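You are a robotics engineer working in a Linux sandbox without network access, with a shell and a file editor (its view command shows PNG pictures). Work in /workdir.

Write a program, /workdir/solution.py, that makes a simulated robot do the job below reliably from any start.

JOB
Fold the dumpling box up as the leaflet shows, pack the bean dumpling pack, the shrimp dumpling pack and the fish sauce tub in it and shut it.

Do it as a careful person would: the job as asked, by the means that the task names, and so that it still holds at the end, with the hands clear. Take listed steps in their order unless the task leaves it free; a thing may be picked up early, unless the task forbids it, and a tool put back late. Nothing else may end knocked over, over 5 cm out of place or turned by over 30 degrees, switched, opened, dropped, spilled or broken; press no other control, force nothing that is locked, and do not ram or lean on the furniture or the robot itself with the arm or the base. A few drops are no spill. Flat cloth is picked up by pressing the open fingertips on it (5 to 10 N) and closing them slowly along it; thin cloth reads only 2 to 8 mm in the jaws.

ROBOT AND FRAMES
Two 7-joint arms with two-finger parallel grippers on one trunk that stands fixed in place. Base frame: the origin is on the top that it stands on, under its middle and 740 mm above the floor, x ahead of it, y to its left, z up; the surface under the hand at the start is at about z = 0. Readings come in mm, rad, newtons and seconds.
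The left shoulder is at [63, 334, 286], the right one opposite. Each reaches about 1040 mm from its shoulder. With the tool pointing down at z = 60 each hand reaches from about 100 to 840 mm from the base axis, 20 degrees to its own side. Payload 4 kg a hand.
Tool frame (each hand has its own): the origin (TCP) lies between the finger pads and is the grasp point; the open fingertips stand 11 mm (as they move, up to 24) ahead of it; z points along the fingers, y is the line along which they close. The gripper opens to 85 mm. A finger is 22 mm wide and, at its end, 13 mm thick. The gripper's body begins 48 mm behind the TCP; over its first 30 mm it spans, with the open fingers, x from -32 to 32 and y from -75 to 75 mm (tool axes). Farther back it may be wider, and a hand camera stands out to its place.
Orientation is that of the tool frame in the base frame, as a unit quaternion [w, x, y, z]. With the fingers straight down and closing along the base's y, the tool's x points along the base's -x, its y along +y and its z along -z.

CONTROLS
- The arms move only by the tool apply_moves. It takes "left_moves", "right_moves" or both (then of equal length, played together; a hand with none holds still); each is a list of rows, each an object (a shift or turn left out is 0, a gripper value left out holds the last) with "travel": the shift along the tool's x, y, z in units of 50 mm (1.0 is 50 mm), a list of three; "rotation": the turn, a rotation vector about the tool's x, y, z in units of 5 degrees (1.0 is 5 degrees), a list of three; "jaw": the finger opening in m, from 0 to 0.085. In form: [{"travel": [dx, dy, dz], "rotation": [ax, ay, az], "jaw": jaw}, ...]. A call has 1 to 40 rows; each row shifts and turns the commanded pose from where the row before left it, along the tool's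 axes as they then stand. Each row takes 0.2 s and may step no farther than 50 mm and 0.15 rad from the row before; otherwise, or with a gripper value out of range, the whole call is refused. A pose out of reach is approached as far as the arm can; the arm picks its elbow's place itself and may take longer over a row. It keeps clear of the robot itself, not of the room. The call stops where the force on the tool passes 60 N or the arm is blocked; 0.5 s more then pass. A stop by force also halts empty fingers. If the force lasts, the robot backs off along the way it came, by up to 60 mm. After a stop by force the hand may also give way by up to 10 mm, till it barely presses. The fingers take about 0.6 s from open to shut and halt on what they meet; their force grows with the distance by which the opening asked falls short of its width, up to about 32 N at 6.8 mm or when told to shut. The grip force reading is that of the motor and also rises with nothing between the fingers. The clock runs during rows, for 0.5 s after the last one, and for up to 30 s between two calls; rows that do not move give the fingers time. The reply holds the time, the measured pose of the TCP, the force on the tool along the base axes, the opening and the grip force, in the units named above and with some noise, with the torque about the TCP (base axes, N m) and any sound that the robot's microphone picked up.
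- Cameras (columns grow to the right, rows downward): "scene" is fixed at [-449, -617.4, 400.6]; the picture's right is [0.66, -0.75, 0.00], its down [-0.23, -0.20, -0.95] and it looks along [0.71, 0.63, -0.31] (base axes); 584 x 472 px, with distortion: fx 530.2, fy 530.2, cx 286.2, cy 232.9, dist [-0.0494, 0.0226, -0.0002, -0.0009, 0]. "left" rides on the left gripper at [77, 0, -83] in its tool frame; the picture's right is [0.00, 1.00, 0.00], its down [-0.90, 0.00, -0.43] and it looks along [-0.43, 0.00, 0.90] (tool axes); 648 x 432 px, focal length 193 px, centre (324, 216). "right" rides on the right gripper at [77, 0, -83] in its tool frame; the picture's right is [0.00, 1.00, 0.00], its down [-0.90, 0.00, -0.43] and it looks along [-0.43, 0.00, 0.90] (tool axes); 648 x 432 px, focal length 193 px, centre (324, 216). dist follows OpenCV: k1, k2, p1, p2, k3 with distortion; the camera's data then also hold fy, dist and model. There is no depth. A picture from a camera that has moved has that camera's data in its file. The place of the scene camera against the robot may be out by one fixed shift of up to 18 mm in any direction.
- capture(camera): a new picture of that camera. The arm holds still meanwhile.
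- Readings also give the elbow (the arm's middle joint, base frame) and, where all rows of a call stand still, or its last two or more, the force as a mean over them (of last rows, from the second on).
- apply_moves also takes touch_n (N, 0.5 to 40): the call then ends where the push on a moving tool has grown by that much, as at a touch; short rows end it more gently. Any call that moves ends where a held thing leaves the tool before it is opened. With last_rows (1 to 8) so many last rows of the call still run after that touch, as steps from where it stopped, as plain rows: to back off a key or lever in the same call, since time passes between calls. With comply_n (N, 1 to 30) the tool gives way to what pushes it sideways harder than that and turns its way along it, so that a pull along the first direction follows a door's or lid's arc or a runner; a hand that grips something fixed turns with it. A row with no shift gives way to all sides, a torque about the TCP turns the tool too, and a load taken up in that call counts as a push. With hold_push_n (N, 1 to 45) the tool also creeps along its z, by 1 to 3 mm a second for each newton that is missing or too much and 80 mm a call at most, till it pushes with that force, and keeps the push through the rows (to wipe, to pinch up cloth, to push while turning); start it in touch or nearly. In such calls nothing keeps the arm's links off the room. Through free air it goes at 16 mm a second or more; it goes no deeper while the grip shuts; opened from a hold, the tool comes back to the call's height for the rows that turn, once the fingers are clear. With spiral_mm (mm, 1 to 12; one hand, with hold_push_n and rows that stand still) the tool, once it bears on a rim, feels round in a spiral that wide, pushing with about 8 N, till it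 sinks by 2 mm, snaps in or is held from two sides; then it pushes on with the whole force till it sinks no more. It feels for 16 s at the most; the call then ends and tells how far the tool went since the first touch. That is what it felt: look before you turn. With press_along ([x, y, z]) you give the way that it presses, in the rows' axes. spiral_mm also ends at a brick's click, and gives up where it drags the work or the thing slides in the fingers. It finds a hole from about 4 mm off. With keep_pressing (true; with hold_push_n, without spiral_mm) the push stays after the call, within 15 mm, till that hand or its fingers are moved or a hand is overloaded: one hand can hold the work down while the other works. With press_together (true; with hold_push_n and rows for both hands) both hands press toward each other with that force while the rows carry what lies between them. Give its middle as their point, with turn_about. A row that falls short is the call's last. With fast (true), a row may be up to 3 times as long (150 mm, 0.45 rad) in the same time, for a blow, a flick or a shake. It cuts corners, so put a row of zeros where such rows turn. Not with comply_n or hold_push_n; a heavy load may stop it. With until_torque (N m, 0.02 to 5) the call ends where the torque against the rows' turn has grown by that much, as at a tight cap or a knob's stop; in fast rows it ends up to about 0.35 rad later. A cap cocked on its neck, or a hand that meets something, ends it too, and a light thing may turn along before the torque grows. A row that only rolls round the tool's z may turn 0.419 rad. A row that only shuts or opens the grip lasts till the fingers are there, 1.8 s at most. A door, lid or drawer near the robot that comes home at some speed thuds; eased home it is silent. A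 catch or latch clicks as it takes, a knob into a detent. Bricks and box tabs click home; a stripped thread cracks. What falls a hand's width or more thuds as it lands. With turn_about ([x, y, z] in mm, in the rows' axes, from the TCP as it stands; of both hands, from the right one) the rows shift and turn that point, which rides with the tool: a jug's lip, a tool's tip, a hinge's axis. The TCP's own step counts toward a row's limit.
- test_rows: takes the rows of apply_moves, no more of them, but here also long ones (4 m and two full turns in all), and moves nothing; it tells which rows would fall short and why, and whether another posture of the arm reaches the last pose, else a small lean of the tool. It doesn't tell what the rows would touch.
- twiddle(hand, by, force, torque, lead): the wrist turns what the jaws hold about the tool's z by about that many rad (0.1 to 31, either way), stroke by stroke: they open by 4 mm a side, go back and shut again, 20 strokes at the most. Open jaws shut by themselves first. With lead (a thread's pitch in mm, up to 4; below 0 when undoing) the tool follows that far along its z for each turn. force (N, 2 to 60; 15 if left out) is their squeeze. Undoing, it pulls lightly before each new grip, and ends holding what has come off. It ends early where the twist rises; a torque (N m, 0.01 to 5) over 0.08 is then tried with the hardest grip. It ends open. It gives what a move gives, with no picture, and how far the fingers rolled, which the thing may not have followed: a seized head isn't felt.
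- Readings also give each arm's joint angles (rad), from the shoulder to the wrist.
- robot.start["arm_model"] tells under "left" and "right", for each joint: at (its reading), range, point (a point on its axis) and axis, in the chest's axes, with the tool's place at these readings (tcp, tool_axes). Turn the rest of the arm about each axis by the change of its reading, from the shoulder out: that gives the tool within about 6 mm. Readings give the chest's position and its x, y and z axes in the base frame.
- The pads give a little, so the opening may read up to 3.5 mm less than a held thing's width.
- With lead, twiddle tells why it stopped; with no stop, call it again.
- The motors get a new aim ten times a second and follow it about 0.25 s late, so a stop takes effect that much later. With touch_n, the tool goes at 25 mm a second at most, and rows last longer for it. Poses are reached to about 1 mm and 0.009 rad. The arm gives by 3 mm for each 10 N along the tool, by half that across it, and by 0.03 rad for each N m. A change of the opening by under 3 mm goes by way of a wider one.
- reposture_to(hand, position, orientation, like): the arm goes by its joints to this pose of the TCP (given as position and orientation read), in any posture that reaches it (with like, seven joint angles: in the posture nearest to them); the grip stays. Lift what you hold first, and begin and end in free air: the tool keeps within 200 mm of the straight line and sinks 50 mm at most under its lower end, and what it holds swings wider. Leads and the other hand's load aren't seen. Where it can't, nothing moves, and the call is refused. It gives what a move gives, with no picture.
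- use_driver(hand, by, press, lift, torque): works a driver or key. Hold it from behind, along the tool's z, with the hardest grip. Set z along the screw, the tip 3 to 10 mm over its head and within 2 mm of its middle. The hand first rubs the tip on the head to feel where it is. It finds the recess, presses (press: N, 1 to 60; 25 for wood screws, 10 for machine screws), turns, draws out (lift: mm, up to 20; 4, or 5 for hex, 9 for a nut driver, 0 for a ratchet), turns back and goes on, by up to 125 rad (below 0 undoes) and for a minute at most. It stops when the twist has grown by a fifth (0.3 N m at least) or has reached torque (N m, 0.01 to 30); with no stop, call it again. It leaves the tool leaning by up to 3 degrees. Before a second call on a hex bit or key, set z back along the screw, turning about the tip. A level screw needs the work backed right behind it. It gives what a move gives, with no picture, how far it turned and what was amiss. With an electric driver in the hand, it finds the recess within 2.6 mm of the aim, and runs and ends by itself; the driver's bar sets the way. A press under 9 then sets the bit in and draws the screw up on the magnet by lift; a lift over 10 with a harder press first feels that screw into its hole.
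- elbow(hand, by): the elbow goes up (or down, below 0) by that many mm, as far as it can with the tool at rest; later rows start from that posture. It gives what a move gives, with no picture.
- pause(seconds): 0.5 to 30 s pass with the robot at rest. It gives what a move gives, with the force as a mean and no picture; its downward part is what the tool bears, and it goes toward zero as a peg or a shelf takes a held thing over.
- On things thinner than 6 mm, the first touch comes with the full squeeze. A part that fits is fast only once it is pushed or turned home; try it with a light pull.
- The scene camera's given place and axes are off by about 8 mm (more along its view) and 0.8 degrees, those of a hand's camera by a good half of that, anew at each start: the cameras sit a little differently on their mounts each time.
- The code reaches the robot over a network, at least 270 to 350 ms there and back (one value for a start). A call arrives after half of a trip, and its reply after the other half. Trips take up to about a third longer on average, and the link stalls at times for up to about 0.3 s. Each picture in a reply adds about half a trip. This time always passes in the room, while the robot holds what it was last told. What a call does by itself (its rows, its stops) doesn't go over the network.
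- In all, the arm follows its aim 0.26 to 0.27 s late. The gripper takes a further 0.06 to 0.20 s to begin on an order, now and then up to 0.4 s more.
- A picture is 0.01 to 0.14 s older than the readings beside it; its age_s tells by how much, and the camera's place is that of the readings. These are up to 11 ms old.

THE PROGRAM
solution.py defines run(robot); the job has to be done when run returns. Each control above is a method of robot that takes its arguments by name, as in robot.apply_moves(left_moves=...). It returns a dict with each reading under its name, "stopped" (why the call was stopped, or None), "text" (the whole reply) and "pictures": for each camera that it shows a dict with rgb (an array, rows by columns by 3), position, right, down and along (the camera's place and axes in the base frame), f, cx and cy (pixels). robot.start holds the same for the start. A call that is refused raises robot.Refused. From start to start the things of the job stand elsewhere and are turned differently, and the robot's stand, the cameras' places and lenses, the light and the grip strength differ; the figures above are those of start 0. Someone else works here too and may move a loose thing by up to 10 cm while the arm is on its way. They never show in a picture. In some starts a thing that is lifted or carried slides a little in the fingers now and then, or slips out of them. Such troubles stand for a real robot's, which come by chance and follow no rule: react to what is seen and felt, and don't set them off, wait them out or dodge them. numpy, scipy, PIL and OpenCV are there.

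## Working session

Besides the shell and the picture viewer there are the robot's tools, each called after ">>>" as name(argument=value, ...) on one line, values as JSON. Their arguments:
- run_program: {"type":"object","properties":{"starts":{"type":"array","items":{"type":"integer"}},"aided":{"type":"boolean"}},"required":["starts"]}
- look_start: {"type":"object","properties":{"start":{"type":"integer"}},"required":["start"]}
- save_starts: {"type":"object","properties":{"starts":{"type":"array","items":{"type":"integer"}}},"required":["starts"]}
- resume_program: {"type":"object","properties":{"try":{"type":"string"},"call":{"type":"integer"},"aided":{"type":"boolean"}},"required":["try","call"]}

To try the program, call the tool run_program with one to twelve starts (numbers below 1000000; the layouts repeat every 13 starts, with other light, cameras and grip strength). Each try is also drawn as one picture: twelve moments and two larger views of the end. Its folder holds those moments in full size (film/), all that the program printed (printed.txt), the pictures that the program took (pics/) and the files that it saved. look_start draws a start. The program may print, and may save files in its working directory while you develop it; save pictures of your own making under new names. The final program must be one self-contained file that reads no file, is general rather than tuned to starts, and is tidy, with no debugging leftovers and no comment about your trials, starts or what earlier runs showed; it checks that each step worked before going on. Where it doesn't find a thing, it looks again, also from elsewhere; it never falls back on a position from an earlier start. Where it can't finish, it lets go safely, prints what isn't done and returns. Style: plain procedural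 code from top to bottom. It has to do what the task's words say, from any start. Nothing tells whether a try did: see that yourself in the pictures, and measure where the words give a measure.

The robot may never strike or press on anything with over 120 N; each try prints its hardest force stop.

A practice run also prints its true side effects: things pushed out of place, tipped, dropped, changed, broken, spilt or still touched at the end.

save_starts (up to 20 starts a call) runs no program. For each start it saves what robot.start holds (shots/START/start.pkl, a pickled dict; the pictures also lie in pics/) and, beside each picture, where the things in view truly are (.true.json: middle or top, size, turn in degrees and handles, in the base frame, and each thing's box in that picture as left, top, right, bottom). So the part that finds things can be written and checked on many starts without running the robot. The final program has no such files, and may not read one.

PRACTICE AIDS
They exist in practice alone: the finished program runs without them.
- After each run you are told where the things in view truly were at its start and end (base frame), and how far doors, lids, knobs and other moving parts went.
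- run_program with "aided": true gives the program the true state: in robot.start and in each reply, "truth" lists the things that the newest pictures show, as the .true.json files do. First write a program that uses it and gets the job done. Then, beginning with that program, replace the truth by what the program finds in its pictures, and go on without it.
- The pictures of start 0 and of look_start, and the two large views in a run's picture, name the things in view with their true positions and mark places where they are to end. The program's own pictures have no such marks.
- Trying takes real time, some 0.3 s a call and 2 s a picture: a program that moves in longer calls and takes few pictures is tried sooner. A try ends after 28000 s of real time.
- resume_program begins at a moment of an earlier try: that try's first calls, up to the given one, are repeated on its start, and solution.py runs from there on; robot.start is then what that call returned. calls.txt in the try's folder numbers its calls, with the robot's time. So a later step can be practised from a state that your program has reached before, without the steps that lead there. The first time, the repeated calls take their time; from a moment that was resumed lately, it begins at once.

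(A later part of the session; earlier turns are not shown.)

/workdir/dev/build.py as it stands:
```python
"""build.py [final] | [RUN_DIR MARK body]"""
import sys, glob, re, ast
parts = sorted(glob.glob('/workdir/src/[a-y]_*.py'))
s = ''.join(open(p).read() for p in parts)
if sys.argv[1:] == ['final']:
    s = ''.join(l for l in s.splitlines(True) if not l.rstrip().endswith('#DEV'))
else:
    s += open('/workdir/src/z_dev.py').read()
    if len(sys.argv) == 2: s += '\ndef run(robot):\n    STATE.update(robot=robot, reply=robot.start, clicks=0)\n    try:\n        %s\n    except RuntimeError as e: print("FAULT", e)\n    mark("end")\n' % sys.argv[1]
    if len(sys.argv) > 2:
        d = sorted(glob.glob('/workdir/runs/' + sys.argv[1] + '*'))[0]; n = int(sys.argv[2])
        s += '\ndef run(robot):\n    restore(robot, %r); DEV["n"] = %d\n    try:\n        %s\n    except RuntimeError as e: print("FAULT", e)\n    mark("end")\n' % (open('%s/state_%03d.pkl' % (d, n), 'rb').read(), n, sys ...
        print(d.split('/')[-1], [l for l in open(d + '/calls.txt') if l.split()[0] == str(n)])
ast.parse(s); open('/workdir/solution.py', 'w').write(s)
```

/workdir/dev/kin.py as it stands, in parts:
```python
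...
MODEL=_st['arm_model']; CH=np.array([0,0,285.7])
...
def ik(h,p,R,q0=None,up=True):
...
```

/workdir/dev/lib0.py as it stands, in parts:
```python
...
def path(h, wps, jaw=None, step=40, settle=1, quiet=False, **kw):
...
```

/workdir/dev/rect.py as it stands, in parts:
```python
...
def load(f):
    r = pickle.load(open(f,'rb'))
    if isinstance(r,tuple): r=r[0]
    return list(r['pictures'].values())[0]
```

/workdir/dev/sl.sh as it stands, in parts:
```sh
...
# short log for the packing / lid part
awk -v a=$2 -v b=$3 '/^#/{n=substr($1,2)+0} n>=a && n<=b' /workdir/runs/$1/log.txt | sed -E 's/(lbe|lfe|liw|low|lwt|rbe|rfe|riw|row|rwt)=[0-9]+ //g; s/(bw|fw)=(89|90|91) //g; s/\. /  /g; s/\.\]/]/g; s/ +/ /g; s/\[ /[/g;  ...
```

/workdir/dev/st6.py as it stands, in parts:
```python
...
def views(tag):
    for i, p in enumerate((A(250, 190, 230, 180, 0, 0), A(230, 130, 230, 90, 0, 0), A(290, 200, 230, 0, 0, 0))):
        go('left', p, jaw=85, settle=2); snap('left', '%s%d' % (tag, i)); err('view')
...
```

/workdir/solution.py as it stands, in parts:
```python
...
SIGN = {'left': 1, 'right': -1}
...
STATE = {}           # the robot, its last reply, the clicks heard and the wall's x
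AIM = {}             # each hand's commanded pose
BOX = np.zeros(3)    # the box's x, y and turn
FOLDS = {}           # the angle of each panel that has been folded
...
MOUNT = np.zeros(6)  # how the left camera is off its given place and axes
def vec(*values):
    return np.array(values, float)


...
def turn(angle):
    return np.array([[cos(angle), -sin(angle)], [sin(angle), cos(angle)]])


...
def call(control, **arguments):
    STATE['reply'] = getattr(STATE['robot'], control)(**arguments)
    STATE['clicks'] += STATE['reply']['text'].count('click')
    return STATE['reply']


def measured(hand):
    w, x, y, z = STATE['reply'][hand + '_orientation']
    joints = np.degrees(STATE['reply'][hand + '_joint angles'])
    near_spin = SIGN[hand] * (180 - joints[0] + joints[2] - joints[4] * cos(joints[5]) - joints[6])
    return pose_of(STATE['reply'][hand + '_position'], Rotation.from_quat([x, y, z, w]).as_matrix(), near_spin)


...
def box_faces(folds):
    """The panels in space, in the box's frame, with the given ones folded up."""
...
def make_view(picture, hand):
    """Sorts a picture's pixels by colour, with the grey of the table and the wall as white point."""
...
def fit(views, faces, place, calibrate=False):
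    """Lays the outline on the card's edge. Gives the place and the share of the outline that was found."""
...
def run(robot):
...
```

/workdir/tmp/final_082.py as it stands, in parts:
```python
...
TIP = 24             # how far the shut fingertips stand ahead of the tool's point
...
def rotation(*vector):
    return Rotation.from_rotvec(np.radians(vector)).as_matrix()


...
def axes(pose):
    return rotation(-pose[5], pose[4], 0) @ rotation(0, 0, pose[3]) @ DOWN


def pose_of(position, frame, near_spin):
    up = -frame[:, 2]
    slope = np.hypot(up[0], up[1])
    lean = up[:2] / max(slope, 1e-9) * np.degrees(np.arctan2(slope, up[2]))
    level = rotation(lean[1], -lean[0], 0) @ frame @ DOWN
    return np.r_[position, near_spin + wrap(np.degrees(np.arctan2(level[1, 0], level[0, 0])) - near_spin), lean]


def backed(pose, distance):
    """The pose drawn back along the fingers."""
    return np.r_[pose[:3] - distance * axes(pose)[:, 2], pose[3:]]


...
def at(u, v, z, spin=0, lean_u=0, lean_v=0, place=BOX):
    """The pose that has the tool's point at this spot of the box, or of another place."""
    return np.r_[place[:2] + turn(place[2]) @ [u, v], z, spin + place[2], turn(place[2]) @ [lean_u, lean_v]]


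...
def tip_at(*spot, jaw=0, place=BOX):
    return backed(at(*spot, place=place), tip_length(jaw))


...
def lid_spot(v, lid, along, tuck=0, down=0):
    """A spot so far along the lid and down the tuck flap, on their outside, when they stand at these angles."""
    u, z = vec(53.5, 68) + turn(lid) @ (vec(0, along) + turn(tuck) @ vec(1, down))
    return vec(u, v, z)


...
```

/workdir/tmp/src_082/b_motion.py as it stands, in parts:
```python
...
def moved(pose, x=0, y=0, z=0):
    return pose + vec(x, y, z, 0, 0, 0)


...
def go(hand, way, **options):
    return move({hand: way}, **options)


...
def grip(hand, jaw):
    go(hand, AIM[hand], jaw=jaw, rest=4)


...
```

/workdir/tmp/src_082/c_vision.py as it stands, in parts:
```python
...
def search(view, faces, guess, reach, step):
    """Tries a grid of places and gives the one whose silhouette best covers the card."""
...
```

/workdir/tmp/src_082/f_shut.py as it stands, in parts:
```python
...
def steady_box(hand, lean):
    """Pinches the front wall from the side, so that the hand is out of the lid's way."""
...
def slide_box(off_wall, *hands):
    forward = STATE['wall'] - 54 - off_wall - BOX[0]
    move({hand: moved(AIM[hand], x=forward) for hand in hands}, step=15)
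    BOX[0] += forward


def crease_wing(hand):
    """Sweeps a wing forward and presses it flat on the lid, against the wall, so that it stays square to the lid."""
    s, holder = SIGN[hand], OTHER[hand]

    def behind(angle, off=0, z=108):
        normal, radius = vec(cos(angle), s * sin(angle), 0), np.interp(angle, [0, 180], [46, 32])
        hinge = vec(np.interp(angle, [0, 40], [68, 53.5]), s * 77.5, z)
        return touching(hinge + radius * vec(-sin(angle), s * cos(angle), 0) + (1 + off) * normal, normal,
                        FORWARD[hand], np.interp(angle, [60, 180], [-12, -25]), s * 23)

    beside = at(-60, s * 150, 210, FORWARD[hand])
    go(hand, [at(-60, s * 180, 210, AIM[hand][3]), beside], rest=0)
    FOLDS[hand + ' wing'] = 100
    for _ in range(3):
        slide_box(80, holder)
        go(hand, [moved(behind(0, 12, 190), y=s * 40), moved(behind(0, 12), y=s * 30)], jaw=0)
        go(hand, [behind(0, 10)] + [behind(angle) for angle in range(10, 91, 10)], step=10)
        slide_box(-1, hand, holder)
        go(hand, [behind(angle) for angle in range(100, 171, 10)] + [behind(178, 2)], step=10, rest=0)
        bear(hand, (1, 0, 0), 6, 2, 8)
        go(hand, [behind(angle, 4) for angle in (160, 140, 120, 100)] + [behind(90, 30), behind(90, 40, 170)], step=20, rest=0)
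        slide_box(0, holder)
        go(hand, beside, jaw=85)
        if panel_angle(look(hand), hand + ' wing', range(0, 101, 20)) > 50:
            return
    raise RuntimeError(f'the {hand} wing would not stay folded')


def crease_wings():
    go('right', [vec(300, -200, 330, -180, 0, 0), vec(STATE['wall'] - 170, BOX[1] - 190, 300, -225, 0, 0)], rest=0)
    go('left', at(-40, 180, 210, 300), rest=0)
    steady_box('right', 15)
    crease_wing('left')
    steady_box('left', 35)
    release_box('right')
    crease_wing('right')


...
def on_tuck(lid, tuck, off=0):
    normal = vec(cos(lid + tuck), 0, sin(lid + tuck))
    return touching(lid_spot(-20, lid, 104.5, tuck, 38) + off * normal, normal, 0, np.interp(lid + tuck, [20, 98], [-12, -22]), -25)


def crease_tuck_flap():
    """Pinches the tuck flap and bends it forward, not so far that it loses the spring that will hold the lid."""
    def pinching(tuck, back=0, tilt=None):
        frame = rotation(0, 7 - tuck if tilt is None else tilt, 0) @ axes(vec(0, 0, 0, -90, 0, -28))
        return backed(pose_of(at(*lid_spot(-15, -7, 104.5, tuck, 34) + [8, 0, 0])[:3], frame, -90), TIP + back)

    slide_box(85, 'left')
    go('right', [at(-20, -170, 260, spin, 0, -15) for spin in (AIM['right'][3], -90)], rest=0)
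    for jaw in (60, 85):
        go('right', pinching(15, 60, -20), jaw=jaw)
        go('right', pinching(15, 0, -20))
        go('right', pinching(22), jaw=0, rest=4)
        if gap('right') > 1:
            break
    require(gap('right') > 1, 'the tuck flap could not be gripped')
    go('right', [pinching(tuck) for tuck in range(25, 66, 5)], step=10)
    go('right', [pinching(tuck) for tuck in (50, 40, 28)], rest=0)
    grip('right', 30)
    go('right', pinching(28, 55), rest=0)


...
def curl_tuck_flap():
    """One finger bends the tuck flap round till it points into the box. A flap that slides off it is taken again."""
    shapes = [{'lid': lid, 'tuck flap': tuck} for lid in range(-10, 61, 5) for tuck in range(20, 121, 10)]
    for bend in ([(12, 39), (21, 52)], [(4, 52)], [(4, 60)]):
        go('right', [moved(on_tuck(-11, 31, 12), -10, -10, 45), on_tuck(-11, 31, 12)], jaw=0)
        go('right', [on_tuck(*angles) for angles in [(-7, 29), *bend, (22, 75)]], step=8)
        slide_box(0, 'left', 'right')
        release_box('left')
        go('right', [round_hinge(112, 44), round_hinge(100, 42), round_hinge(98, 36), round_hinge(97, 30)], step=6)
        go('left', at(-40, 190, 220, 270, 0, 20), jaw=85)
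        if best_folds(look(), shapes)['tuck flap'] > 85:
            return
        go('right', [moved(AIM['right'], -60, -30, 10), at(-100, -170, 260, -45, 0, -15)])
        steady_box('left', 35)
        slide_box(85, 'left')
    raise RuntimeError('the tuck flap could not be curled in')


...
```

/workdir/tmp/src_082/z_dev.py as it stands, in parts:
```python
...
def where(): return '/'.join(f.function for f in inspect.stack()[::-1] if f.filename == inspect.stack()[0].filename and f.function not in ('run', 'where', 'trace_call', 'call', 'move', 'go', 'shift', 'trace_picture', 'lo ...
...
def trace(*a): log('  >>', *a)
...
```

View /workdir/tmp/a.png

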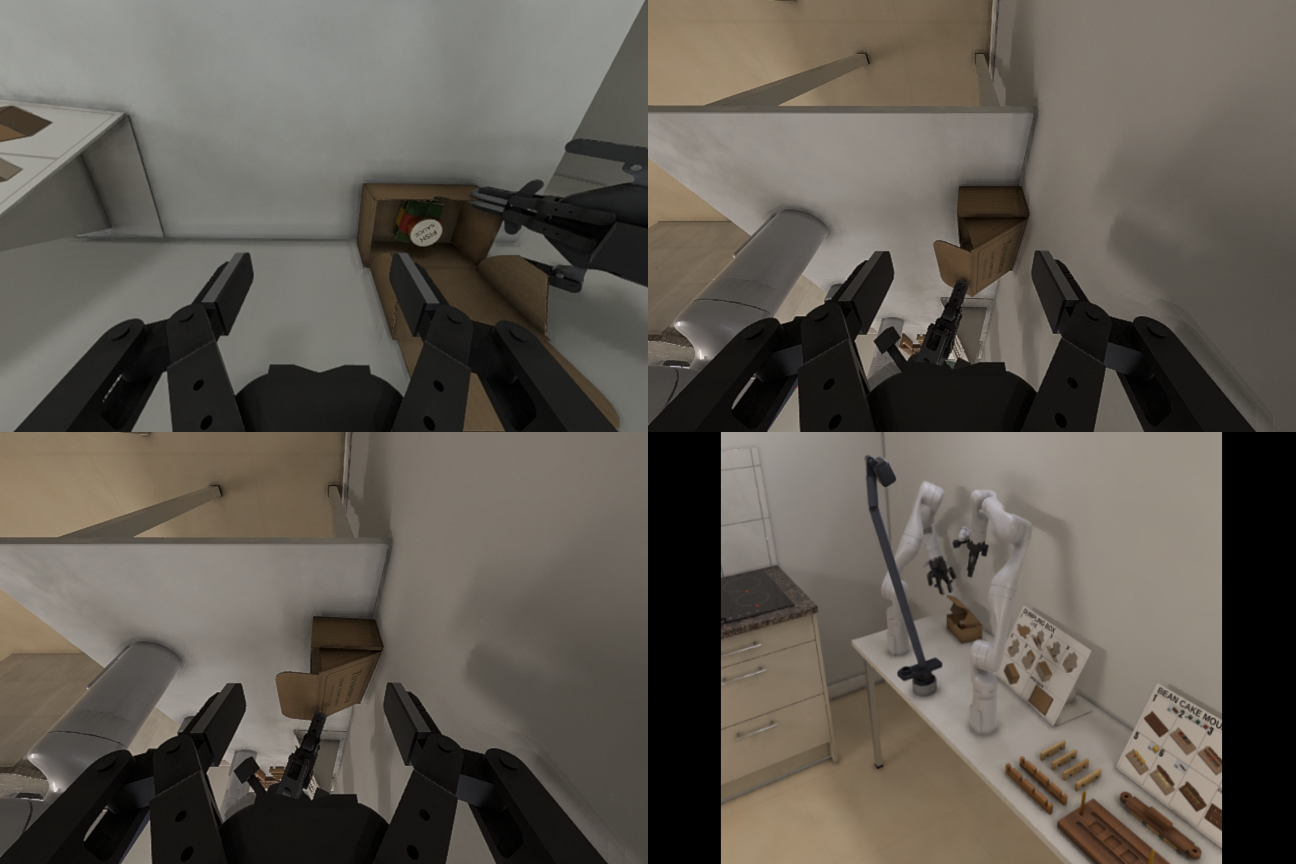

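```bash
cd /workdir && for d in runs/07[12]_* runs/08[01]_*; do echo -n "${d#runs/}: "; awk '/MARK.*crease_tuck/{f=1} /MARK.*shut_lid/{f=0} f' $d/log.txt 2>/dev/null | python3 -c "
import sys,re
o=[]
for l in sys.stdin:
    if 'FUMBLE' in l: o.append('FUM')
    if 'MARK' in l and 'curl' in l: o.append('||')
    if l.startswith('#') and 'PIC' not in l:
        g=lambda k:(re.search(r' %s=(-?\d+)'%k,l) or [0,'.'])[1]
        o.append(g('l')+'/'+g('tf'))
print(' '.join(o[4:22]))"; done; awk '/MARK.*crease_tuck/{f=1} f' runs/081_start1050/log.txt | sed -E 's/\. /  /g; s/ +/ /g; s/ (lbe|lfe|liw|low|lwt|rbe|rfe|riw|row|rwt)=[0-9]+//g' | cut -c1-250 | head -32
```

```text
071_start1041: 
071_start1043: 
071_start1044: 
071_start1094: -1/20 ./63 -1/28 ./28 ./28 || ./28 34/61 28/68 28/68 27/68 48/112 48/113
072_start1021: 
072_start1027: -1/21 ./63 ./28 ./27 ./27 || ./27 33/62 27/63 27/62 27/62 FUM 20/54 20/54 20/54 20/54 20/54 20/54
072_start1033: 
072_start1041: -2/22 -2/65 -2/29 -1/30 -1/30 || -1/30 FUM 27/81 20/87 20/86 20/86 34/111 34/111
072_start1044: -1/21 1/62 ./27 ./27 ./27 || ./27 34/61 30/55 30/53 31/53 FUM 23/113 23/113
072_start1047: 
080_start1021: -1/21 ./64 -2/29 -2/29 -2/29 || -2/29 33/63 26/65 26/64 26/64 46/112 46/113
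080_start1027: -2/22 ./64 -2/28 -1/29 -1/29 || -1/29 FUM 28/80 19/87 19/87 19/86 FUM 20/57 20/57 20/57 20/57 20/57
080_start1033: -2/21 ./63 -1/28 -1/28 -1/28 || -1/28 32/63 25/67 25/67 25/67 FUM 20/53 20/53 20/53 20/53 20/53 20/53
080_start1041: 
080_start1044: 
080_start1047: -2/21 1/63 ./28 -1/28 -1/28 || -1/28 FUM 28/79 19/84 20/84 20/84 33/113 33/113
081_start1029: -2/21 ./64 -2/28 -1/28 -1/28 || -1/28 FUM 46/46 46/46 46/47 45/48 47/49 47/49
081_start1041: -1/21 ./62 -2/28 -1/28 -1/28 || -1/28 FUM 27/80 21/86 22/86 22/86 36/110 36/111
081_start1042: 
081_start1044: -4/23 -3/64 -4/30 -1/29 -1/29 || -1/29 32/64 26/68 26/68 25/70 FUM 20/55 20/55 20/55 20/55 20/55 20/55
081_start1050: -2/22 -2/65 -4/30 -1/30 -1/30 || -1/30 33/63 26/68 26/68 26/69 46/113 46/113
081_start1055: -2/22 -1/64 -2/29 -1/30 -1/30 || -1/30 32/66 25/74 25/74 25/74 FUM 18/56 18/56 18/56 18/56 18/56 18/56
MARK 355 crease_tuck_flap
#356 t921 crease_tuck_flap/slide_box bw=90 fw=90 llw=96 rlw=96 B[360 345 1.] y0 t0 | l [-139.4 62.5 71.1] e[-0.8 0.5 0.3] F[-0.1 0.4 -0.1] g2.0 
#357 t924 crease_tuck_flap bw=90 fw=90 llw=96 B[360 344 1.] y0 t0 | r [ -20.3 -168.8 259.4] e[-0.3 1.2 -0.6] F[-0.2 0.6 0.4] g85.5 
#358 t927 crease_tuck_flap bw=90 fw=90 llw=96 B[360 344 1.] y0 t0 | r [ 43.9 -53.4 274.7] e[-0.9 0.9 -0.5] F[0.7 0.5 0.3] g60.5 
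#359 t928 crease_tuck_flap bw=90 fw=90 llw=96 rlw=96 B[360 344 1.] y0 t0 | r [ 63.9 -26.1 224.8] e[ 0.7 0.1 -0.6] F[-0.1 0.3 -0.5] g60.5 
#360 t931 crease_tuck_flap bw=84 fw=90 llw=96 l=-2 rlw=96 tf=22 B[361 344 2.] y0 t1 | r [ 60.6 -25.3 225.1] e[-0.2 1 -0.2] F[-1.2 0.4 0.2] g2.2 
#361 t936 crease_tuck_flap bw=84 fw=90 llw=96 l=-2 rlw=96 tf=65 B[361 344 2.] y0 t1 | r [ 28.4 -25.4 202.2] e[0.5 0.8 0.4] F[-1 0.8 0.2] g2.2 
#362 t938 crease_tuck_flap bw=84 fw=90 llw=96 l=-4 rlw=96 tf=30 B[360 344 2.] y0 t1 | r [ 56.6 -26.7 223.7] e[ 1.3 -0.5 0.1] F[-1 1.3 -0.3] g2.2 
#363 t941 crease_tuck_flap/grip bw=84 fw=90 llw=96 l=-1 rlw=96 tf=30 B[360 344 1.] y0 t0 | r [ 55.7 -26.7 224 ] e[ 0.4 -0.5 0.4] F[ 0.1 0.3 -0.1] g29.9 
#364 t942 crease_tuck_flap bw=84 fw=90 llw=96 l=-1 rlw=96 tf=30 B[360 344 1.] y0 t0 | r [ 37.5 -51.9 268.4] e[-0.3 0 -0.5] F[-0.5 0.2 -0.2] g29.9 
MARK 364 curl_tuck_flap
#365 t946 curl_tuck_flap bw=84 fw=90 llw=96 l=-1 rlw=96 tf=30 B[360 344 1.] y0 t0 | r [ 79.3 -30.6 236.1] e[ 0 -0.5 -0 ] F[ 0.2 0.1 -0.5] g0.0 
#366 t951 curl_tuck_flap bw=84 fw=90 llw=97 l=33 rlw=96 tf=63 B[360 344 1.] y0 t0 | r [-33.6 -30.2 189.5] e[-0.5 -0.3 0.1] F[-0.1 -0.1 2.2] g0.0 
#367 t954 curl_tuck_flap/slide_box bw=88 fw=91 llw=100 l=26 rlw=96 tf=68 B[444 344 1.] y0 t0 | l [30.2 60.7 70.9] e[-0.9 -0.5 -0 ] F[-3.7 1.4 1.3] g2.0 | r [ 51.7 -30.5 190.2] e[-0.2 -0.1 0.8] F[-0.9 -0.2 1.6] g0.0 
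#368 t956 curl_tuck_flap/release_box/grip bw=88 fw=91 llw=105 l=26 rlw=96 tf=68 B[444 344 1.] y0 t0 | l [-54.7 61.2 70.9] e[-0.8 -0.5 -0 ] F[-0.2 0.2 0.1] g29.8 
#369 t958 curl_tuck_flap/release_box fw=91 llw=96 l=26 rlw=96 tf=69 B[444 344 1.] y0 t0 | l [-53.9 113.9 143.5] e[ 0.3 0.8 -1.1] F[ 0.3 -0.4 0.5] g29.8 
#370 t962 curl_tuck_flap fw=90 llw=96 l=46 rlw=96 tf=113 B[444 344 1.] y0 t0 | r [-49.1 -29.8 141.5] e[-0.9 0.1 -0.3] F[-2.4 0.6 2.6] g0.0 
#371 t963 curl_tuck_flap bw=88 fw=90 llw=96 l=46 rlw=96 tf=113 B[444 344 1.] y0 t0 | l [-39.6 190.4 220.4] e[0.4 0.4 0.4] F[-0.3 0.1 0.7] g85.3 
#372 PIC curl_tuck_flap
 >> angle {'lid': 45, 'tuck flap': 120} [-5113 -4890 -4536 -4108 -3715 -3885 -3971 -3948 -3861 -3761 -3682 -4952 -4566 -4106 -3642 -3695 -3819 -3839 -3793 -3702.]
MARK 372 shut_lid
#373 t970 shut_lid bw=88 fw=90 llw=96 l=46 rlw=96 tf=113 B[444 344 1.] y0 t0 | l [ 17.4 32.2 164 ] e[ 0.5 -0.9 -0.1] F[ 0.4 -0.2 -0.7] g0.1 
#374 t973 shut_lid fw=90 llw=96 l=67 rlw=96 tf=113 B[444 344 1.] y0 t0 | l [ -9 32.9 144.4] e[ 0.5 -0.2 -0.4] F[-0.3 -0.1 0.2] g0.1 | r [-63 -30 107.8] e[-1.5 -0.1 -0.9] F[-3.2 0.7 1.4] g0.0 
#375 t976 shut_lid fw=90 llw=96 l=68 rlw=96 tf=113 B[444 344 1.] y0 t0 | l [-21 33.4 130.1] e[-0.1 0.3 0.5] F[1.4 0.1 1.6] g0.1 
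#376 t977 shut_lid bw=88 fw=90 llw=96 l=69 rlw=96 tf=104 B[444 344 1.] y0 t0 | r [-120.9 -60.1 118.6] e[ 0.8 -0.5 -0.1] F[-1.2 0.2 -0.7] g0.0 
#377 t981 shut_lid bw=88 fw=90 llw=96 l=92 tf=87 B[444 344 1.] y0 t0 | l [-31.1 33.7 95.9] e[-0 0.6 -0.6] F[0.2 0.1 0.5] g0.1 
#378 t983 shut_lid bw=88 fw=90 llw=96 l=92 tf=87 B[444 344 1.] y0 t0 | l [-29.9 33.3 114 ] e[-0.8 0.2 0.4] F[ 0.2 0.3 -0.3] g0.1 
#379 t984 shut_lid fw=90 llw=96 l=92 rlw=96 tf=87 B[444 344 1.] y0 t0 | l [-48.5 56.7 176 ] e[-0.4 -0 -0.7] F[0.1 0.7 0 ] g0.1 
#380 t986 shut_lid bw=88 fw=90 llw=96 l=92 tf=87 B[444 344 1.] y0 t0 | r [-149.9 -188.8 240.6] e[0.1 1.2 0.6] F[0.9 0.5 0 ] g0.0 
#381 t990 shut_lid/look_at_box/find_box bw=88 fw=90 llw=96 l=92 tf=87 B[444 344 1.] y0 t0 | l [-80.2 61.3 240.8] e[0.5 0.8 0.8] F[ 0.2 -0.3 0.2] g85.4 
#382 PIC shut_lid/look_at_box/find_box
 >> box [445 345.1 -0 ]
```

```bash
cd /workdir
cat > dev/r6011.py <<'E'
import sys,subprocess,json,cv2,glob,pickle,os,numpy as np
os.chdir('/workdir')
if not os.path.exists('tmp/mount6011.pkl'):
    sys.path.insert(0,'tmp'); import final_082 as S
    fs=sorted(glob.glob('runs/082_start6011/pics/*_left.png'))[1:4]; views=[]
    for f in fs:
        j=json.load(open(f[:-3]+'json')); j['rgb']=cv2.imread(f)[...,::-1]
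        if 'position' not in j: print(j.keys())
        views.append(S.make_view(j,'left'))
    faces=S.box_faces({}); g=S.search(views[0],faces,S.vec(150,190,0),(144,144,60),(16,16,10))
    print(S.fit(views,faces,S.fit(views[:1],faces,g)[0],calibrate=True),S.MOUNT); pickle.dump(S.MOUNT.tolist(),open('tmp/mount6011.pkl','wb'))
M=pickle.load(open('tmp/mount6011.pkl','rb'))
pre="call('pause',seconds=0.5); STATE['wall']=500.; MOUNT[:]=%r; AIM.update({h:measured(h) for h in SIGN}); p=AIM['right']; BOX[2]=p[3]; BOX[:2]=p[:2]-turn(p[3])@[-60,-150]; trace(BOX.copy()); FOLDS.update({s+' '+n:a for s in SIGN for n,a in (('back ear',90),('front ear',90),('wall',90),('inner wall',180),('wing',100))}); FOLDS.update({'back wall':90,'front wall':90}); "%M
subprocess.run(['python3','dev/build.py',pre+sys.argv[1]])
E
cat >> src/z_dev.py <<'E'
def fine():
    real = go
    def fake(hand, way, **o):
        if 'curl_tuck' in where() and isinstance(way, list) and o.get('step') in (6, 8):
            for w in way: real(hand, w, **{**o, 'rest': 0})
            return True
        return real(hand, way, **o)
    globals()['go'] = fake
E
python3 dev/r6011.py "crease_tuck_flap(); curl_tuck_flap(); shut_lid()"; tail -5 solution.py | cut -c1-200
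```

```text
(array([177.15620032, 129.96279394,  15.03784615]), np.float64(0.9538702111024238)) [ 5.58786629 -0.67286153 -0.05652454 -0.72663042  0.30556884  0.13509823]
    STATE.update(robot=robot, reply=robot.start, clicks=0)
    try:
        call('pause',seconds=0.5); STATE['wall']=500.; MOUNT[:]=[5.587866285123944, -0.6728615265817866, -0.05652454048502953, -0.7266304215718994, 0.30556883743771934, 0.13509823051508313]; AIM.updat
    except RuntimeError as e: print("FAULT", e)
    mark("end")
```

>>> resume_program(try="082_start6011", call=353, aided=true)

```text
start 6011: the program ran to its end; ended at 827 s after 9 calls; force stops 0; side effects: none; picture: runs/083_start6011/film.png
truly, at the start (base frame, mm): dumpling box middle [178.0, 130.0, 1.0], turned -75.0 degrees; bean dumpling pack middle [21.0, -162.0, 9.0], turned 168.0 degrees; dumpling box inside top [181.0, 131.0, 2.0], turned -75.0 degrees; shrimp dumpling pack middle [146.0, -169.0, 9.0], turned 118.0 degrees; fish sauce tub middle [162.0, -319.0, 9.0], turned 122.0 degrees; leaflet middle [379.0, -280.0, 133.0], turned -95.0 degrees; dumpling box right lid wing middle [373.0, 76.0, 1.0], turned to 0.0 degrees (shut 90.0, open 0.0); dumpling box right back ear middle [288.0, 49.0, 1.0], turned to 0.0 degrees (shut 90.0, open 0.0); dumpling box lid middle [346.0, 176.0, 1.0], turned to -0.0 degrees (shut 90.0, open 0.0); dumpling box back wall middle [262.0, 153.0, 1.0], turned to -0.0 degrees (shut 90.0, open 0.0); dumpling box tuck flap middle [426.0, 197.0, 1.0], turned to -0.0 degrees (shut 90.0, open 0.0); dumpling box right outer wall middle [209.0, 14.0, 1.0], turned to -0.0 degrees (shut 90.0, open 0.0); dumpling box right wall top middle [218.0, -21.0, 1.0],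 turned to 0.0 degrees (shut 90.0, open 0.0); dumpling box right inner wall middle [228.0, -55.0, 1.0], turned to 0.0 degrees (shut 90.0, open 0.0); dumpling box left lid wing middle [319.0, 275.0, 1.0], turned to 0.0 degrees (shut 90.0, open 0.0); dumpling box left back ear middle [233.0, 256.0, 1.0], turned to 0.0 degrees (shut 90.0, open 0.0)
truly, at the end (base frame, mm): dumpling box middle [445.0, 342.0, 1.0], turned -90.0 degrees; bean dumpling pack middle [448.0, 348.0, 11.0], turned -7.0 degrees; dumpling box inside top [449.0, 342.0, 2.0], turned -90.0 degrees; shrimp dumpling pack middle [446.0, 348.0, 28.0], turned 171.0 degrees; fish sauce tub middle [162.0, -319.0, 9.0], turned 122.0 degrees; dumpling box tuck flap middle [497.0, 342.0, 205.0], turned to 0.4 degrees (shut 90.0, open 0.0); dumpling box right lid wing middle [498.0, 239.0, 122.0], turned to 0.9 degrees (shut 90.0, open 0.0); dumpling box right wall top middle [445.0, 259.0, 69.0], turned to 87.9 degrees (shut 90.0, open 0.0); dumpling box lid middle [498.0, 342.0, 121.0], turned to 0.5 degrees (shut 90.0, open 0.0); dumpling box right inner wall middle [445.0, 262.0, 36.0], turned to 91.5 degrees (shut 90.0, open 0.0); dumpling box right outer wall middle [445.0, 256.0, 35.0], turned to 89.6 degrees (shut 90.0, open 0.0); dumpling box right front ear middle [415.0, 259.0, 34.0], turned to 89.6 degrees (shut 90.0, open 0.0); dumpling box right back ear middle [475.0, 259.0, 33.0], turned to 89.5 degrees (shut 90.0, open 0.0); dumpling box front wall middle [391.0, 343.0, 35.0], turned to 88.9 degrees (shut 90.0, open 0.0); dumpling box back wall middle [499.0, 342.0, 35.0], turned to 90.0 degrees (shut 90.0, open 0.0); dumpling box left lid wing middle [498.0, 445.0, 122.0], turned to 1.1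 degrees (shut 90.0, open 0.0)
truly, parts that move: dumpling box right lid wing turns from 90 (shut) to 0 (open) degrees: 0 at the start, 0 to 1.1 on the way, 0.9 at the end; dumpling box right back ear turns from 90 (shut) to 0 (open) degrees: 0 at the start, 0 to 172 on the way, 89.5 at the end; dumpling box lid turns from 90 (shut) to 0 (open) degrees: -0 at the start, -0.1 to 3.3 on the way, 0.5 at the end; dumpling box back wall turns from 90 (shut) to 0 (open) degrees: -0 at the start, -0.1 to 90.1 on the way, 90 at the end; dumpling box tuck flap turns from 90 (shut) to 0 (open) degrees: -0 at the start, -0 to 0.5 on the way, 0.4 at the end; dumpling box right outer wall turns from 90 (shut) to 0 (open) degrees: -0 at the start, -0.1 to 90.4 on the way, 89.6 at the end; dumpling box right wall top turns from 90 (shut) to 0 (open) degrees: 0 at the start, 0 to 103 on the way, 87.9 at the end; dumpling box right inner wall turns from 90 (shut) to 0 (open) degrees: 0 at the start, 0 to 106.7 on the way, 91.5 at the end
FAULT the tuck flap could not be gripped
```

```bash
cd /workdir && cat dev/kin.py | head -50
```

```text
import numpy as np, pickle
from scipy.spatial.transform import Rotation as Rot
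_st=pickle.load(open('/workdir/shots/0/start.pkl','rb'))
MODEL=_st['arm_model']; CH=np.array([0,0,285.7])
def fk(h,q):
    m=MODEL[h]; R=np.eye(3); t=np.zeros(3); pts=[]; axs=[]
    for i in range(7):
        a=np.array(m['axis'][i]); a/=np.linalg.norm(a); p=np.array(m['point'][i])
        pts.append(R@p+t+CH); axs.append(R@a)
        Ri=Rot.from_rotvec(a*(q[i]-m['at'][i])).as_matrix()
        t=R@(p-Ri@p)+t; R=R@Ri
    return R@np.array(m['tcp'])+t+CH, R@np.array(m['tool_axes']).T, np.array(pts), np.array(axs)
def ik(h,p,R,q0=None,up=True):
    q=np.array(q0 if q0 is not None else {'left':[0.6,0.3,0,1.7,0,1.1,2.2],'right':[1.0,-0.3,0,1.7,0,1.1,0.6]}[h],float)
    if q0 is None and h=='right': q=np.array([1.2,0.4,0,2.0,0,0.7,2.0])
    for it in range(200):
        pp,RR,pts,axs=fk(h,q)
        e=np.r_[(p-pp)/300,Rot.from_matrix(R@RR.T).as_rotvec()]
        J=np.vstack([np.cross(axs,pp-pts).T/300,axs.T])
        if up: J=np.vstack([J,[0,0,.3,0,0,0,0]]); e=np.r_[e,-.3*q[2]]
        d=J.T@np.linalg.solve(J@J.T+1e-4*np.eye(len(e)),e)
        q+=d*min(1,0.3/np.abs(d).max()+1e-9)
        if np.abs(e).max()<1e-5: break
    return q,np.abs(e).max(),pts
```

```bash
cd /workdir && cat > tmp/t2.py <<'E'
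import sys,numpy as np
sys.path[:0]=['/workdir/tmp','/workdir/dev']
from final_082 import *
import kin
np.set_printoptions(precision=0,suppress=True,linewidth=200)
print(np.degrees(kin.MODEL['right']['range']).T)
def segs(pts,tcp):
    c=[pts[1],pts[3],pts[5],pts[6],tcp]
    return np.vstack([np.linspace(a,b,15) for a,b in zip(c,c[1:])])
for wall in (450,500):
  BOX[:]=(wall-139,345+1.1*(500-wall),0)
  lp=tip_at(-53.5,48,51,270,0,35); ql,e,lpts=kin.ik('left',lp[:3],axes(lp),np.radians([-30,23,0,103,0,52,-60]))
  L=np.vstack([segs(lpts,lp[:3]),np.linspace(lpts[1]*[1,1,0],lpts[1],10)])
  for lean,last in ((-28,65),(-45,100),(-55,100)):
    q=np.radians([70,23,0,103,0,52,20]); print(wall,lean)
    for tuck in [27,*range(35,last+1,5)]:
        frame=rotation(0,7-tuck,0)@axes(vec(0,0,0,-90,0,lean))
        p=backed(pose_of(at(*lid_spot(-15,-7,104.5,tuck,34)+[8,0,0])[:3],frame,-90),TIP)
        q,e,pts=kin.ik('right',p[:3],axes(p),q)
        d=np.linalg.norm(segs(pts,p[:3])[:50,None]-L,axis=2).min()
        if tuck in (27,50,65,80,90,100): print('  ',tuck,np.degrees(q),'%.0e'%e,'wrist',pts[5],'elbow',pts[3],'d %.0f'%d)
E
python3 tmp/t2.py
```

```text
[[-175. -126. -175.    2. -175. -117. -175.]
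 [ 175.  126.  175.  145.  175.  117.  175.]]
450 -28
   27 [69. 45. -0. 63. 10. 39. 20.] 5e-06 wrist [274. 228. 481.] elbow [173. -52. 581.] d 241
   50 [ 80.  46.   0.  76.  64.  34. -26.] 7e-08 wrist [162. 228. 413.] elbow [120. -35. 580.] d 168
   65 [ 85.  50.   0.  81.  90.  45. -48.] 2e-08 wrist [107. 229. 347.] elbow [ 93.  -7. 554.] d 126
450 -45
   27 [ 64.  41.   0.  84. -37.   9.  69.] 2e-06 wrist [294. 149. 426.] elbow [186. -86. 604.] d 274
   50 [ 73.  42.   0.  94. -48. -20.  90.] 1e-07 wrist [202. 149. 370.] elbow [146. -61. 597.] d 225
   65 [ 78.  47.   0.  98. -45. -39.  92.] 5e-06 wrist [157. 149. 315.] elbow [127. -29. 573.] d 196
   80 [ 82.  54.   0.  99. -43. -57.  96.] 4e-06 wrist [128. 149. 252.] elbow [114.   7. 532.] d 180
   90 [ 83.  60.   0.  98. -41. -68.  99.] 4e-06 wrist [118. 149. 206.] elbow [110.  31. 497.] d 174
   100 [ 83.  66.   0.  96. -39. -78. 103.] 4e-06 wrist [116. 149. 159.] elbow [111.  51. 457.] d 173
450 -55
   27 [  60.   42.   -0.   92. -126.   17.  160.] 4e-07 wrist [309. 112. 384.] elbow [202. -90. 600.] d 278
   50 [  69.   43.    0.  101. -188.   29.  234.] 5e-08 wrist [232. 112. 337.] elbow [171. -63. 591.] d 255
   65 [  73.   48.   -0.  104. -199.   45.  252.] 5e-09 wrist [195. 112. 292.] elbow [157. -33. 568.] d 233
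   80 [  76.   54.   -0.  105. -202.   61.  264.] 5e-06 wrist [170. 112. 239.] elbow [148.  -0. 532.] d 218
   90 [  77.   59.   -0.  104. -203.   70.  271.] 4e-06 wrist [162. 112. 200.] elbow [147.  21. 501.] d 213
   100 [  77.   65.   -0.  102. -202.   79.  278.] 4e-06 wrist [160. 112. 161.] elbow [150.  39. 467.] d 205
500 -28
   27 [62. 41.  0. 71.  5. 34. 30.] 2e-07 wrist [324. 173. 481.] elbow [194. -86. 602.] d 260
   50 [ 73.  41.   0.  86.  73.  27. -32.] 3e-07 wrist [212. 173. 413.] elbow [145. -68. 603.] d 231
   65 [ 79.  46.   0.  92. 102.  41. -58.] 3e-08 wrist [157. 174. 347.] elbow [123. -35. 579.] d 195
500 -45
   27 [ 56.  38.   0.  89. -65.  12. 102.] 3e-07 wrist [344.  94. 425.] elbow [ 210. -117.  616.] d 274
   50 [  66.   39.   -0.  101. -205.   21.  251.] 1e-07 wrist [252.  94. 370.] elbow [175. -90. 612.] d 249
   65 [  71.   44.   -0.  106. -211.   41.  262.] 8e-06 wrist [207.  94. 316.] elbow [161. -56. 588.] d 233
   80 [  74.   52.   -0.  108. -212.   60.  269.] 5e-06 wrist [177.  94. 252.] elbow [154. -13. 546.] d 215
   90 [  76.   58.   -0.  107. -212.   72.  273.] 5e-06 wrist [167.  94. 206.] elbow [153.  14. 509.] d 203
   100 [  76.   64.   -0.  105. -211.   83.  278.] 6e-06 wrist [166.  94. 159.] elbow [158.  37. 468.] d 191
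500 -55
   27 [  52.   40.   -0.   96. -117.   23.  156.] 3e-06 wrist [359.  57. 384.] elbow [ 230. -120.  609.] d 278
   50 [  60.   41.    0.  106. -173.   33.  224.] 8e-08 wrist [282.  57. 337.] elbow [203. -93. 602.] d 256
   65 [  64.   46.   -0.  110. -186.   49.  246.] 4e-09 wrist [245.  57. 292.] elbow [195. -61. 579.] d 241
   80 [  67.   53.   -0.  112. -192.   65.  259.] 6e-06 wrist [220.  57. 239.] elbow [193. -23. 541.] d 225
   90 [  68.   58.   -0.  111. -194.   76.  267.] 5e-06 wrist [212.  57. 200.] elbow [196.  -0. 509.] d 214
   100 [  69.   64.   -0.  109. -194.   85.  274.] 6e-06 wrist [210.  57. 161.] elbow [202.  19. 473.] d 205
```

```bash
cd /workdir && python3 - <<'E'
p='/workdir/src/f_shut.py'; s=open(p).read()
s=s.replace('''    """Pinches the tuck flap and bends it forward, not so far that it loses the spring that will hold the lid."""''','''    """Pinches the tuck flap and bends it nearly square, so that a finger can then curl it without the lid giving way."""''')
s=s.replace("axes(vec(0, 0, 0, -90, 0, -28))","axes(vec(0, 0, 0, -90, 0, -31))")
s=s.replace("""    go('right', [pinching(tuck) for tuck in range(25, 66, 5)], step=10)
    go('right', [pinching(tuck) for tuck in (50, 40, 28)], rest=0)
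    grip('right', 30)
    go('right', pinching(28, 55), rest=0)
""","""    go('right', [pinching(tuck) for tuck in range(25, 56, 5)], step=10, rest=0)
    slide_box(35, 'left', 'right')
    go('right', [pinching(tuck) for tuck in range(60, 86, 5)], step=10)
    go('right', [pinching(tuck) for tuck in (70, 55, 42)], rest=0)
    grip('right', 30)
    go('right', pinching(42, 55), rest=0)
""")
s=s.replace("104.5, tuck, 38) + off","104.5, tuck, 36) + off")
s=s.replace("""    for bend in ([(12, 39), (21, 52)], [(4, 52)], [(4, 60)]):
        go('right', [moved(on_tuck(-11, 31, 12), -10, -10, 45), on_tuck(-11, 31, 12)], jaw=0)
        go('right', [on_tuck(*angles) for angles in [(-7, 29), *bend, (22, 75)]], step=8)
""","""    for _ in range(3):
        go('right', [moved(on_tuck(-7, 42, 12), -10, -10, 45), on_tuck(-7, 42, 12)], jaw=0)
        go('right', [on_tuck(*angles) for angles in ((-6, 42), (0, 52), (10, 66), (22, 82))], step=8)
""")
s=s.replace("""        steady_box('left', 35)
        slide_box(85, 'left')
""","""        steady_box('left', 35)
        slide_box(35, 'left')
""")
open(p,'w').write(s)
s=open('/workdir/tmp/t2.py').read()
s=s.replace("((-28,65),(-45,100),(-55,100))","((-31,85),)").replace("        frame=rot","        BOX[0]=wall-139+50*(tuck>55)\n        frame=rot").replace("(27,50,65,80,90,100)","(27,35,40,45,50,55,60,70,85)")
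open('/workdir/tmp/t2.py','w').write(s)
E
python3 tmp/t2.py; for r in 080_start1027 081_start1044; do awk '/MARK.*curl_tuck/{f=1} /MARK.*shut_lid/{f=0} f' runs/$r/log.txt | grep -v WRIST| sed -E 's/\. /  /g; s/ +/ /g; s/ (lbe|lfe|liw|low|lwt|rbe|rfe|riw|row|rwt|fw|llw|rlw)=[0-9]+//g; s/ t[0-9]+ curl_tuck_flap//; s/fake_go//g; s/\//,/g' | cut -c1-130 | tail -19 | head -17; done
```

```text
[[-175. -126. -175.    2. -175. -117. -175.]
 [ 175.  126.  175.  145.  175.  117.  175.]]
450 -31
   27 [68. 44.  0. 68.  9. 33. 22.] 4e-07 wrist [277. 213. 473.] elbow [174. -61. 588.] d 248
   35 [72. 43. -0. 73. 28. 28.  5.] 4e-06 wrist [236. 213. 455.] elbow [155. -58. 592.] d 223
   40 [74. 43. -0. 75. 43. 27. -8.] 2e-07 wrist [212. 213. 441.] elbow [144. -54. 592.] d 208
   45 [ 77.  44.   0.  78.  58.  28. -21.] 5e-08 wrist [189. 213. 425.] elbow [133. -48. 590.] d 193
   50 [ 79.  45.   0.  80.  71.  30. -33.] 2e-07 wrist [168. 213. 406.] elbow [123. -41. 585.] d 178
   55 [ 81.  46.   0.  82.  82.  33. -42.] 1e-07 wrist [148. 213. 387.] elbow [114. -33. 579.] d 165
   60 [ 77.  48.  -0.  81.  92.  34. -47.] 1e-08 wrist [180. 213. 365.] elbow [134. -24. 566.] d 185
   70 [ 80.  52.   0.  84. 106.  44. -58.] 2e-08 wrist [151. 213. 318.] elbow [121.  -3. 544.] d 156
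   85 [ 83.  60.   0.  84. 117.  60. -65.] 6e-09 wrist [123. 213. 239.] elbow [108.  32. 496.] d 138
500 -31
   27 [61. 40.  0. 75.  1. 28. 34.] 6e-07 wrist [327. 158. 473.] elbow [196. -94. 607.] d 263
   35 [65. 39. -0. 81. 24. 22. 14.] 2e-08 wrist [286. 158. 455.] elbow [177. -91. 612.] d 254
   40 [67. 39. -0. 84. 44. 20. -5.] 2e-06 wrist [262. 158. 441.] elbow [167. -87. 612.] d 248
   45 [ 70.  39.  -0.  87.  65.  20. -24.] 4e-06 wrist [239. 158. 425.] elbow [158. -81. 611.] d 242
   50 [ 72.  40.  -0.  90.  82.  24. -41.] 2e-07 wrist [218. 158. 406.] elbow [149. -74. 607.] d 236
   55 [ 74.  41.   0.  92.  95.  28. -52.] 4e-07 wrist [198. 158. 387.] elbow [141. -64. 602.] d 230
   60 [ 71.  44.   0.  90. 106.  30. -58.] 2e-08 wrist [230. 158. 365.] elbow [162. -54. 587.] d 232
   70 [ 74.  48.   0.  94. 118.  42. -69.] 2e-08 wrist [201. 158. 318.] elbow [153. -30. 565.] d 218
   85 [ 77.  57.   0.  95. 127.  61. -74.] 6e-09 wrist [173. 158. 239.] elbow [145.  12. 516.] d 195
FUMBLE curl
#348,, l=20 tf=57 B[445 346 1.] y0 t0 | r [-48.1 -29.3 140.1] e[ 0.2 0.6 -1.7] F[-0 -0 -0.1] g0.1 
#349,, bw=89 l=20 tf=57 B[445 346 1.] y0 t0 | l [-40.9 189.6 220.1] e[-0.9 -0.4 0.1] F[0.1 0.2 0.2] g85.3 
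#350 PIC curl_tuck_flap
 >> angle {'lid': 20, 'tuck flap': 60} [-4376 -4242 -4023 -3689 -3424 -3595 -3665 -3634 -3498 -3415 -3361 -4019 -3786 -3434 -3025 
#351,, l=20 tf=57 B[445 346 1.] y0 t0 | r [ -99 -169.2 258.7] e[ 1 0.9 -1.3] F[-0.1 -0.4 0.5] g0.1 
#352,steady_box,, bw=89 l=20 tf=57 B[445 346 1.] y0 t0 | l [-53.1 108.8 137.2] e[0.4 1.1 1 ] F[ 0.3 -0.2 0.1] g39.5 
#353,steady_box,, bw=89 l=20 tf=57 B[445 346 1.] y0 t0 | l [-53.9 61.9 71.7] e[-0.4 0.1 1 ] F[ 0.2 -0.1 -0.3] g39.5 
#354,steady_box,grip,, bw=89 l=20 tf=57 B[445 346 1.] y0 t0 | l [-54.1 61.9 71.6] e[-0.5 0.1 0.5] F[-0.4 0 -0 ] g2.1 
#355,slide_box bw=89 l=20 tf=57 B[360 347 2.] y0 t1 | l [-139.3 63.6 71.6] e[-0.5 1 0.3] F[ 1.1 -0.2 3.2] g2.1 
#356,, bw=89 l=20 tf=57 B[360 347 1.] y0 t0 | r [ 79.3 -29 236.2] e[0 1 0.1] F[ 0.1 0.2 -0.6] g0.1 
#357,, bw=89 l=27 tf=53 B[359 347 1.] y0 t0 | r [-27.9 -32 196.5] e[ 5.3 -2.1 7.1] F[ 5.7 -0.7 6.9] g0.1 
#358,slide_box bw=89 l=26 tf=55 B[442 345 1.] y-2 t0 | l [28.4 62.3 71.5] e[-2.8 1.1 0.2] F[-4.8 2.3 1.6] g2.5 | r [ 54.5 -33 196.
#359,release_box,grip,, bw=89 l=27 tf=56 B[442 346 1.] y-2 t0 | l [-57.4 63.9 69.9] e[-3.6 2 -1.4] F[-2.2 1.5 -3.9] g30.0 
#360,release_box,, l=24 tf=72 B[441 346 1.] y-2 t0 | l [-53 112.6 144.8] e[ 0.9 -0.9 -0.2] F[ 0.1 0.4 -0.6] g30.0 
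#361,, l=47 tf=113 B[445 345 1.] y0 t0 | r [-49.5 -30.5 141.6] e[-1.2 -0.6 -0.2] F[-2.5 0.4 2.1] g0.1 
#362,, bw=89 l=47 tf=113 B[445 345 1.] y0 t0 | l [-37.4 189.2 220.9] e[ 2.6 -0.7 0.9] F[-0.1 0.9 0.9] g85.2 
FUMBLE curl
#375, l=20 tf=55 B[443 346 1.] y0 t0 | r [-48.1 -28.9 141.6] e[ 0.1 1 -0.2] F[ 0.2 -0 0.3] g0.0 
#376, l=20 tf=55 B[443 346 1.] y0 t0 | l [-38.3 188.8 218.2] e[ 1.7 -1.2 -1.8] F[-0.1 0.3 0.4] g84.9 
#377 PIC curl_tuck_flap
 >> angle {'lid': 20, 'tuck flap': 50} [-4720 -4402 -4009 -3563 -3218 -3382 -3456 -3415 -3277 -3202 -3161 -4388 -3938 -3474 -2990 
#378, l=20 tf=55 B[443 346 1.] y0 t0 | r [ -98.5 -170.4 259.7] e[ 1.5 -0.4 -0.3] F[-0.2 -0.7 0.7] g0.0 
#379,steady_box, bw=88 l=20 tf=55 B[443 346 1.] y0 t0 | l [-52.8 105.9 135.6] e[ 0.7 -1.7 -0.6] F[ 0.3 -0.3 -0.2] g40.6 
#380,steady_box, bw=88 l=20 tf=55 B[443 346 1.] y0 t0 | l [-54.1 62.3 70 ] e[-0.6 0.6 -0.7] F[-0.4 -0.1 -0.3] g40.6 
#381,steady_box,grip, bw=89 l=20 tf=55 B[444 346 1.] y0 t0 | l [-54.5 62.3 69.9] e[-0.8 0.3 -0.5] F[-0.8 -0.1 0.1] g1.8 
#382,slide_box bw=89 l=20 tf=55 B[360 345 2.] y0 t0 | l [-139.5 61.5 70.2] e[-0.5 -0.6 0 ] F[-0.2 0.2 -0.3] g1.8 
#383, bw=89 l=20 tf=55 B[360 345 1.] y0 t0 | r [ 78.8 -30.2 234.9] e[-0.5 -0.2 -1.2] F[ 0.1 0.3 -0.4] g0.0 
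#384, bw=89 l=28 tf=50 B[360 344 1.] y0 t0 | r [-28.7 -31.6 196.9] e[ 4.4 -1.7 7.5] F[5.9 0.1 7.4] g0.0 
#385,slide_box bw=89 l=27 tf=52 B[443 344 1.] y-1 t0 | l [28.6 61.5 70.4] e[-2.2 -0.4 0.2] F[-7 1.8 -0.8] g1.8 | r [ 55 -31 197.] 
#386,release_box,grip, bw=89 l=28 tf=52 B[443 344 1.] y-1 t0 | l [-57.4 61.9 68.5] e[-3.2 0 -1.7] F[-2.6 1.8 -3.7] g29.8 
#387,release_box, l=25 tf=70 B[439 346 1.] y-3 t0 | l [-54.6 113.6 145.7] e[-0.4 0.1 1.8] F[0.4 1.1 0.2] g29.8 
#388, l=48 tf=112 B[444 346 1.] y0 t0 | r [-49.4 -29.4 143.4] e[-1.2 0.5 1.6] F[-2.5 -0.7 2.8] g0.0 
#389, l=48 tf=112 B[444 346 1.] y0 t0 | l [-40.7 189 222 ] e[-0.7 -1 2 ] F[-0.1 0.1 0.6] g84.9 
```

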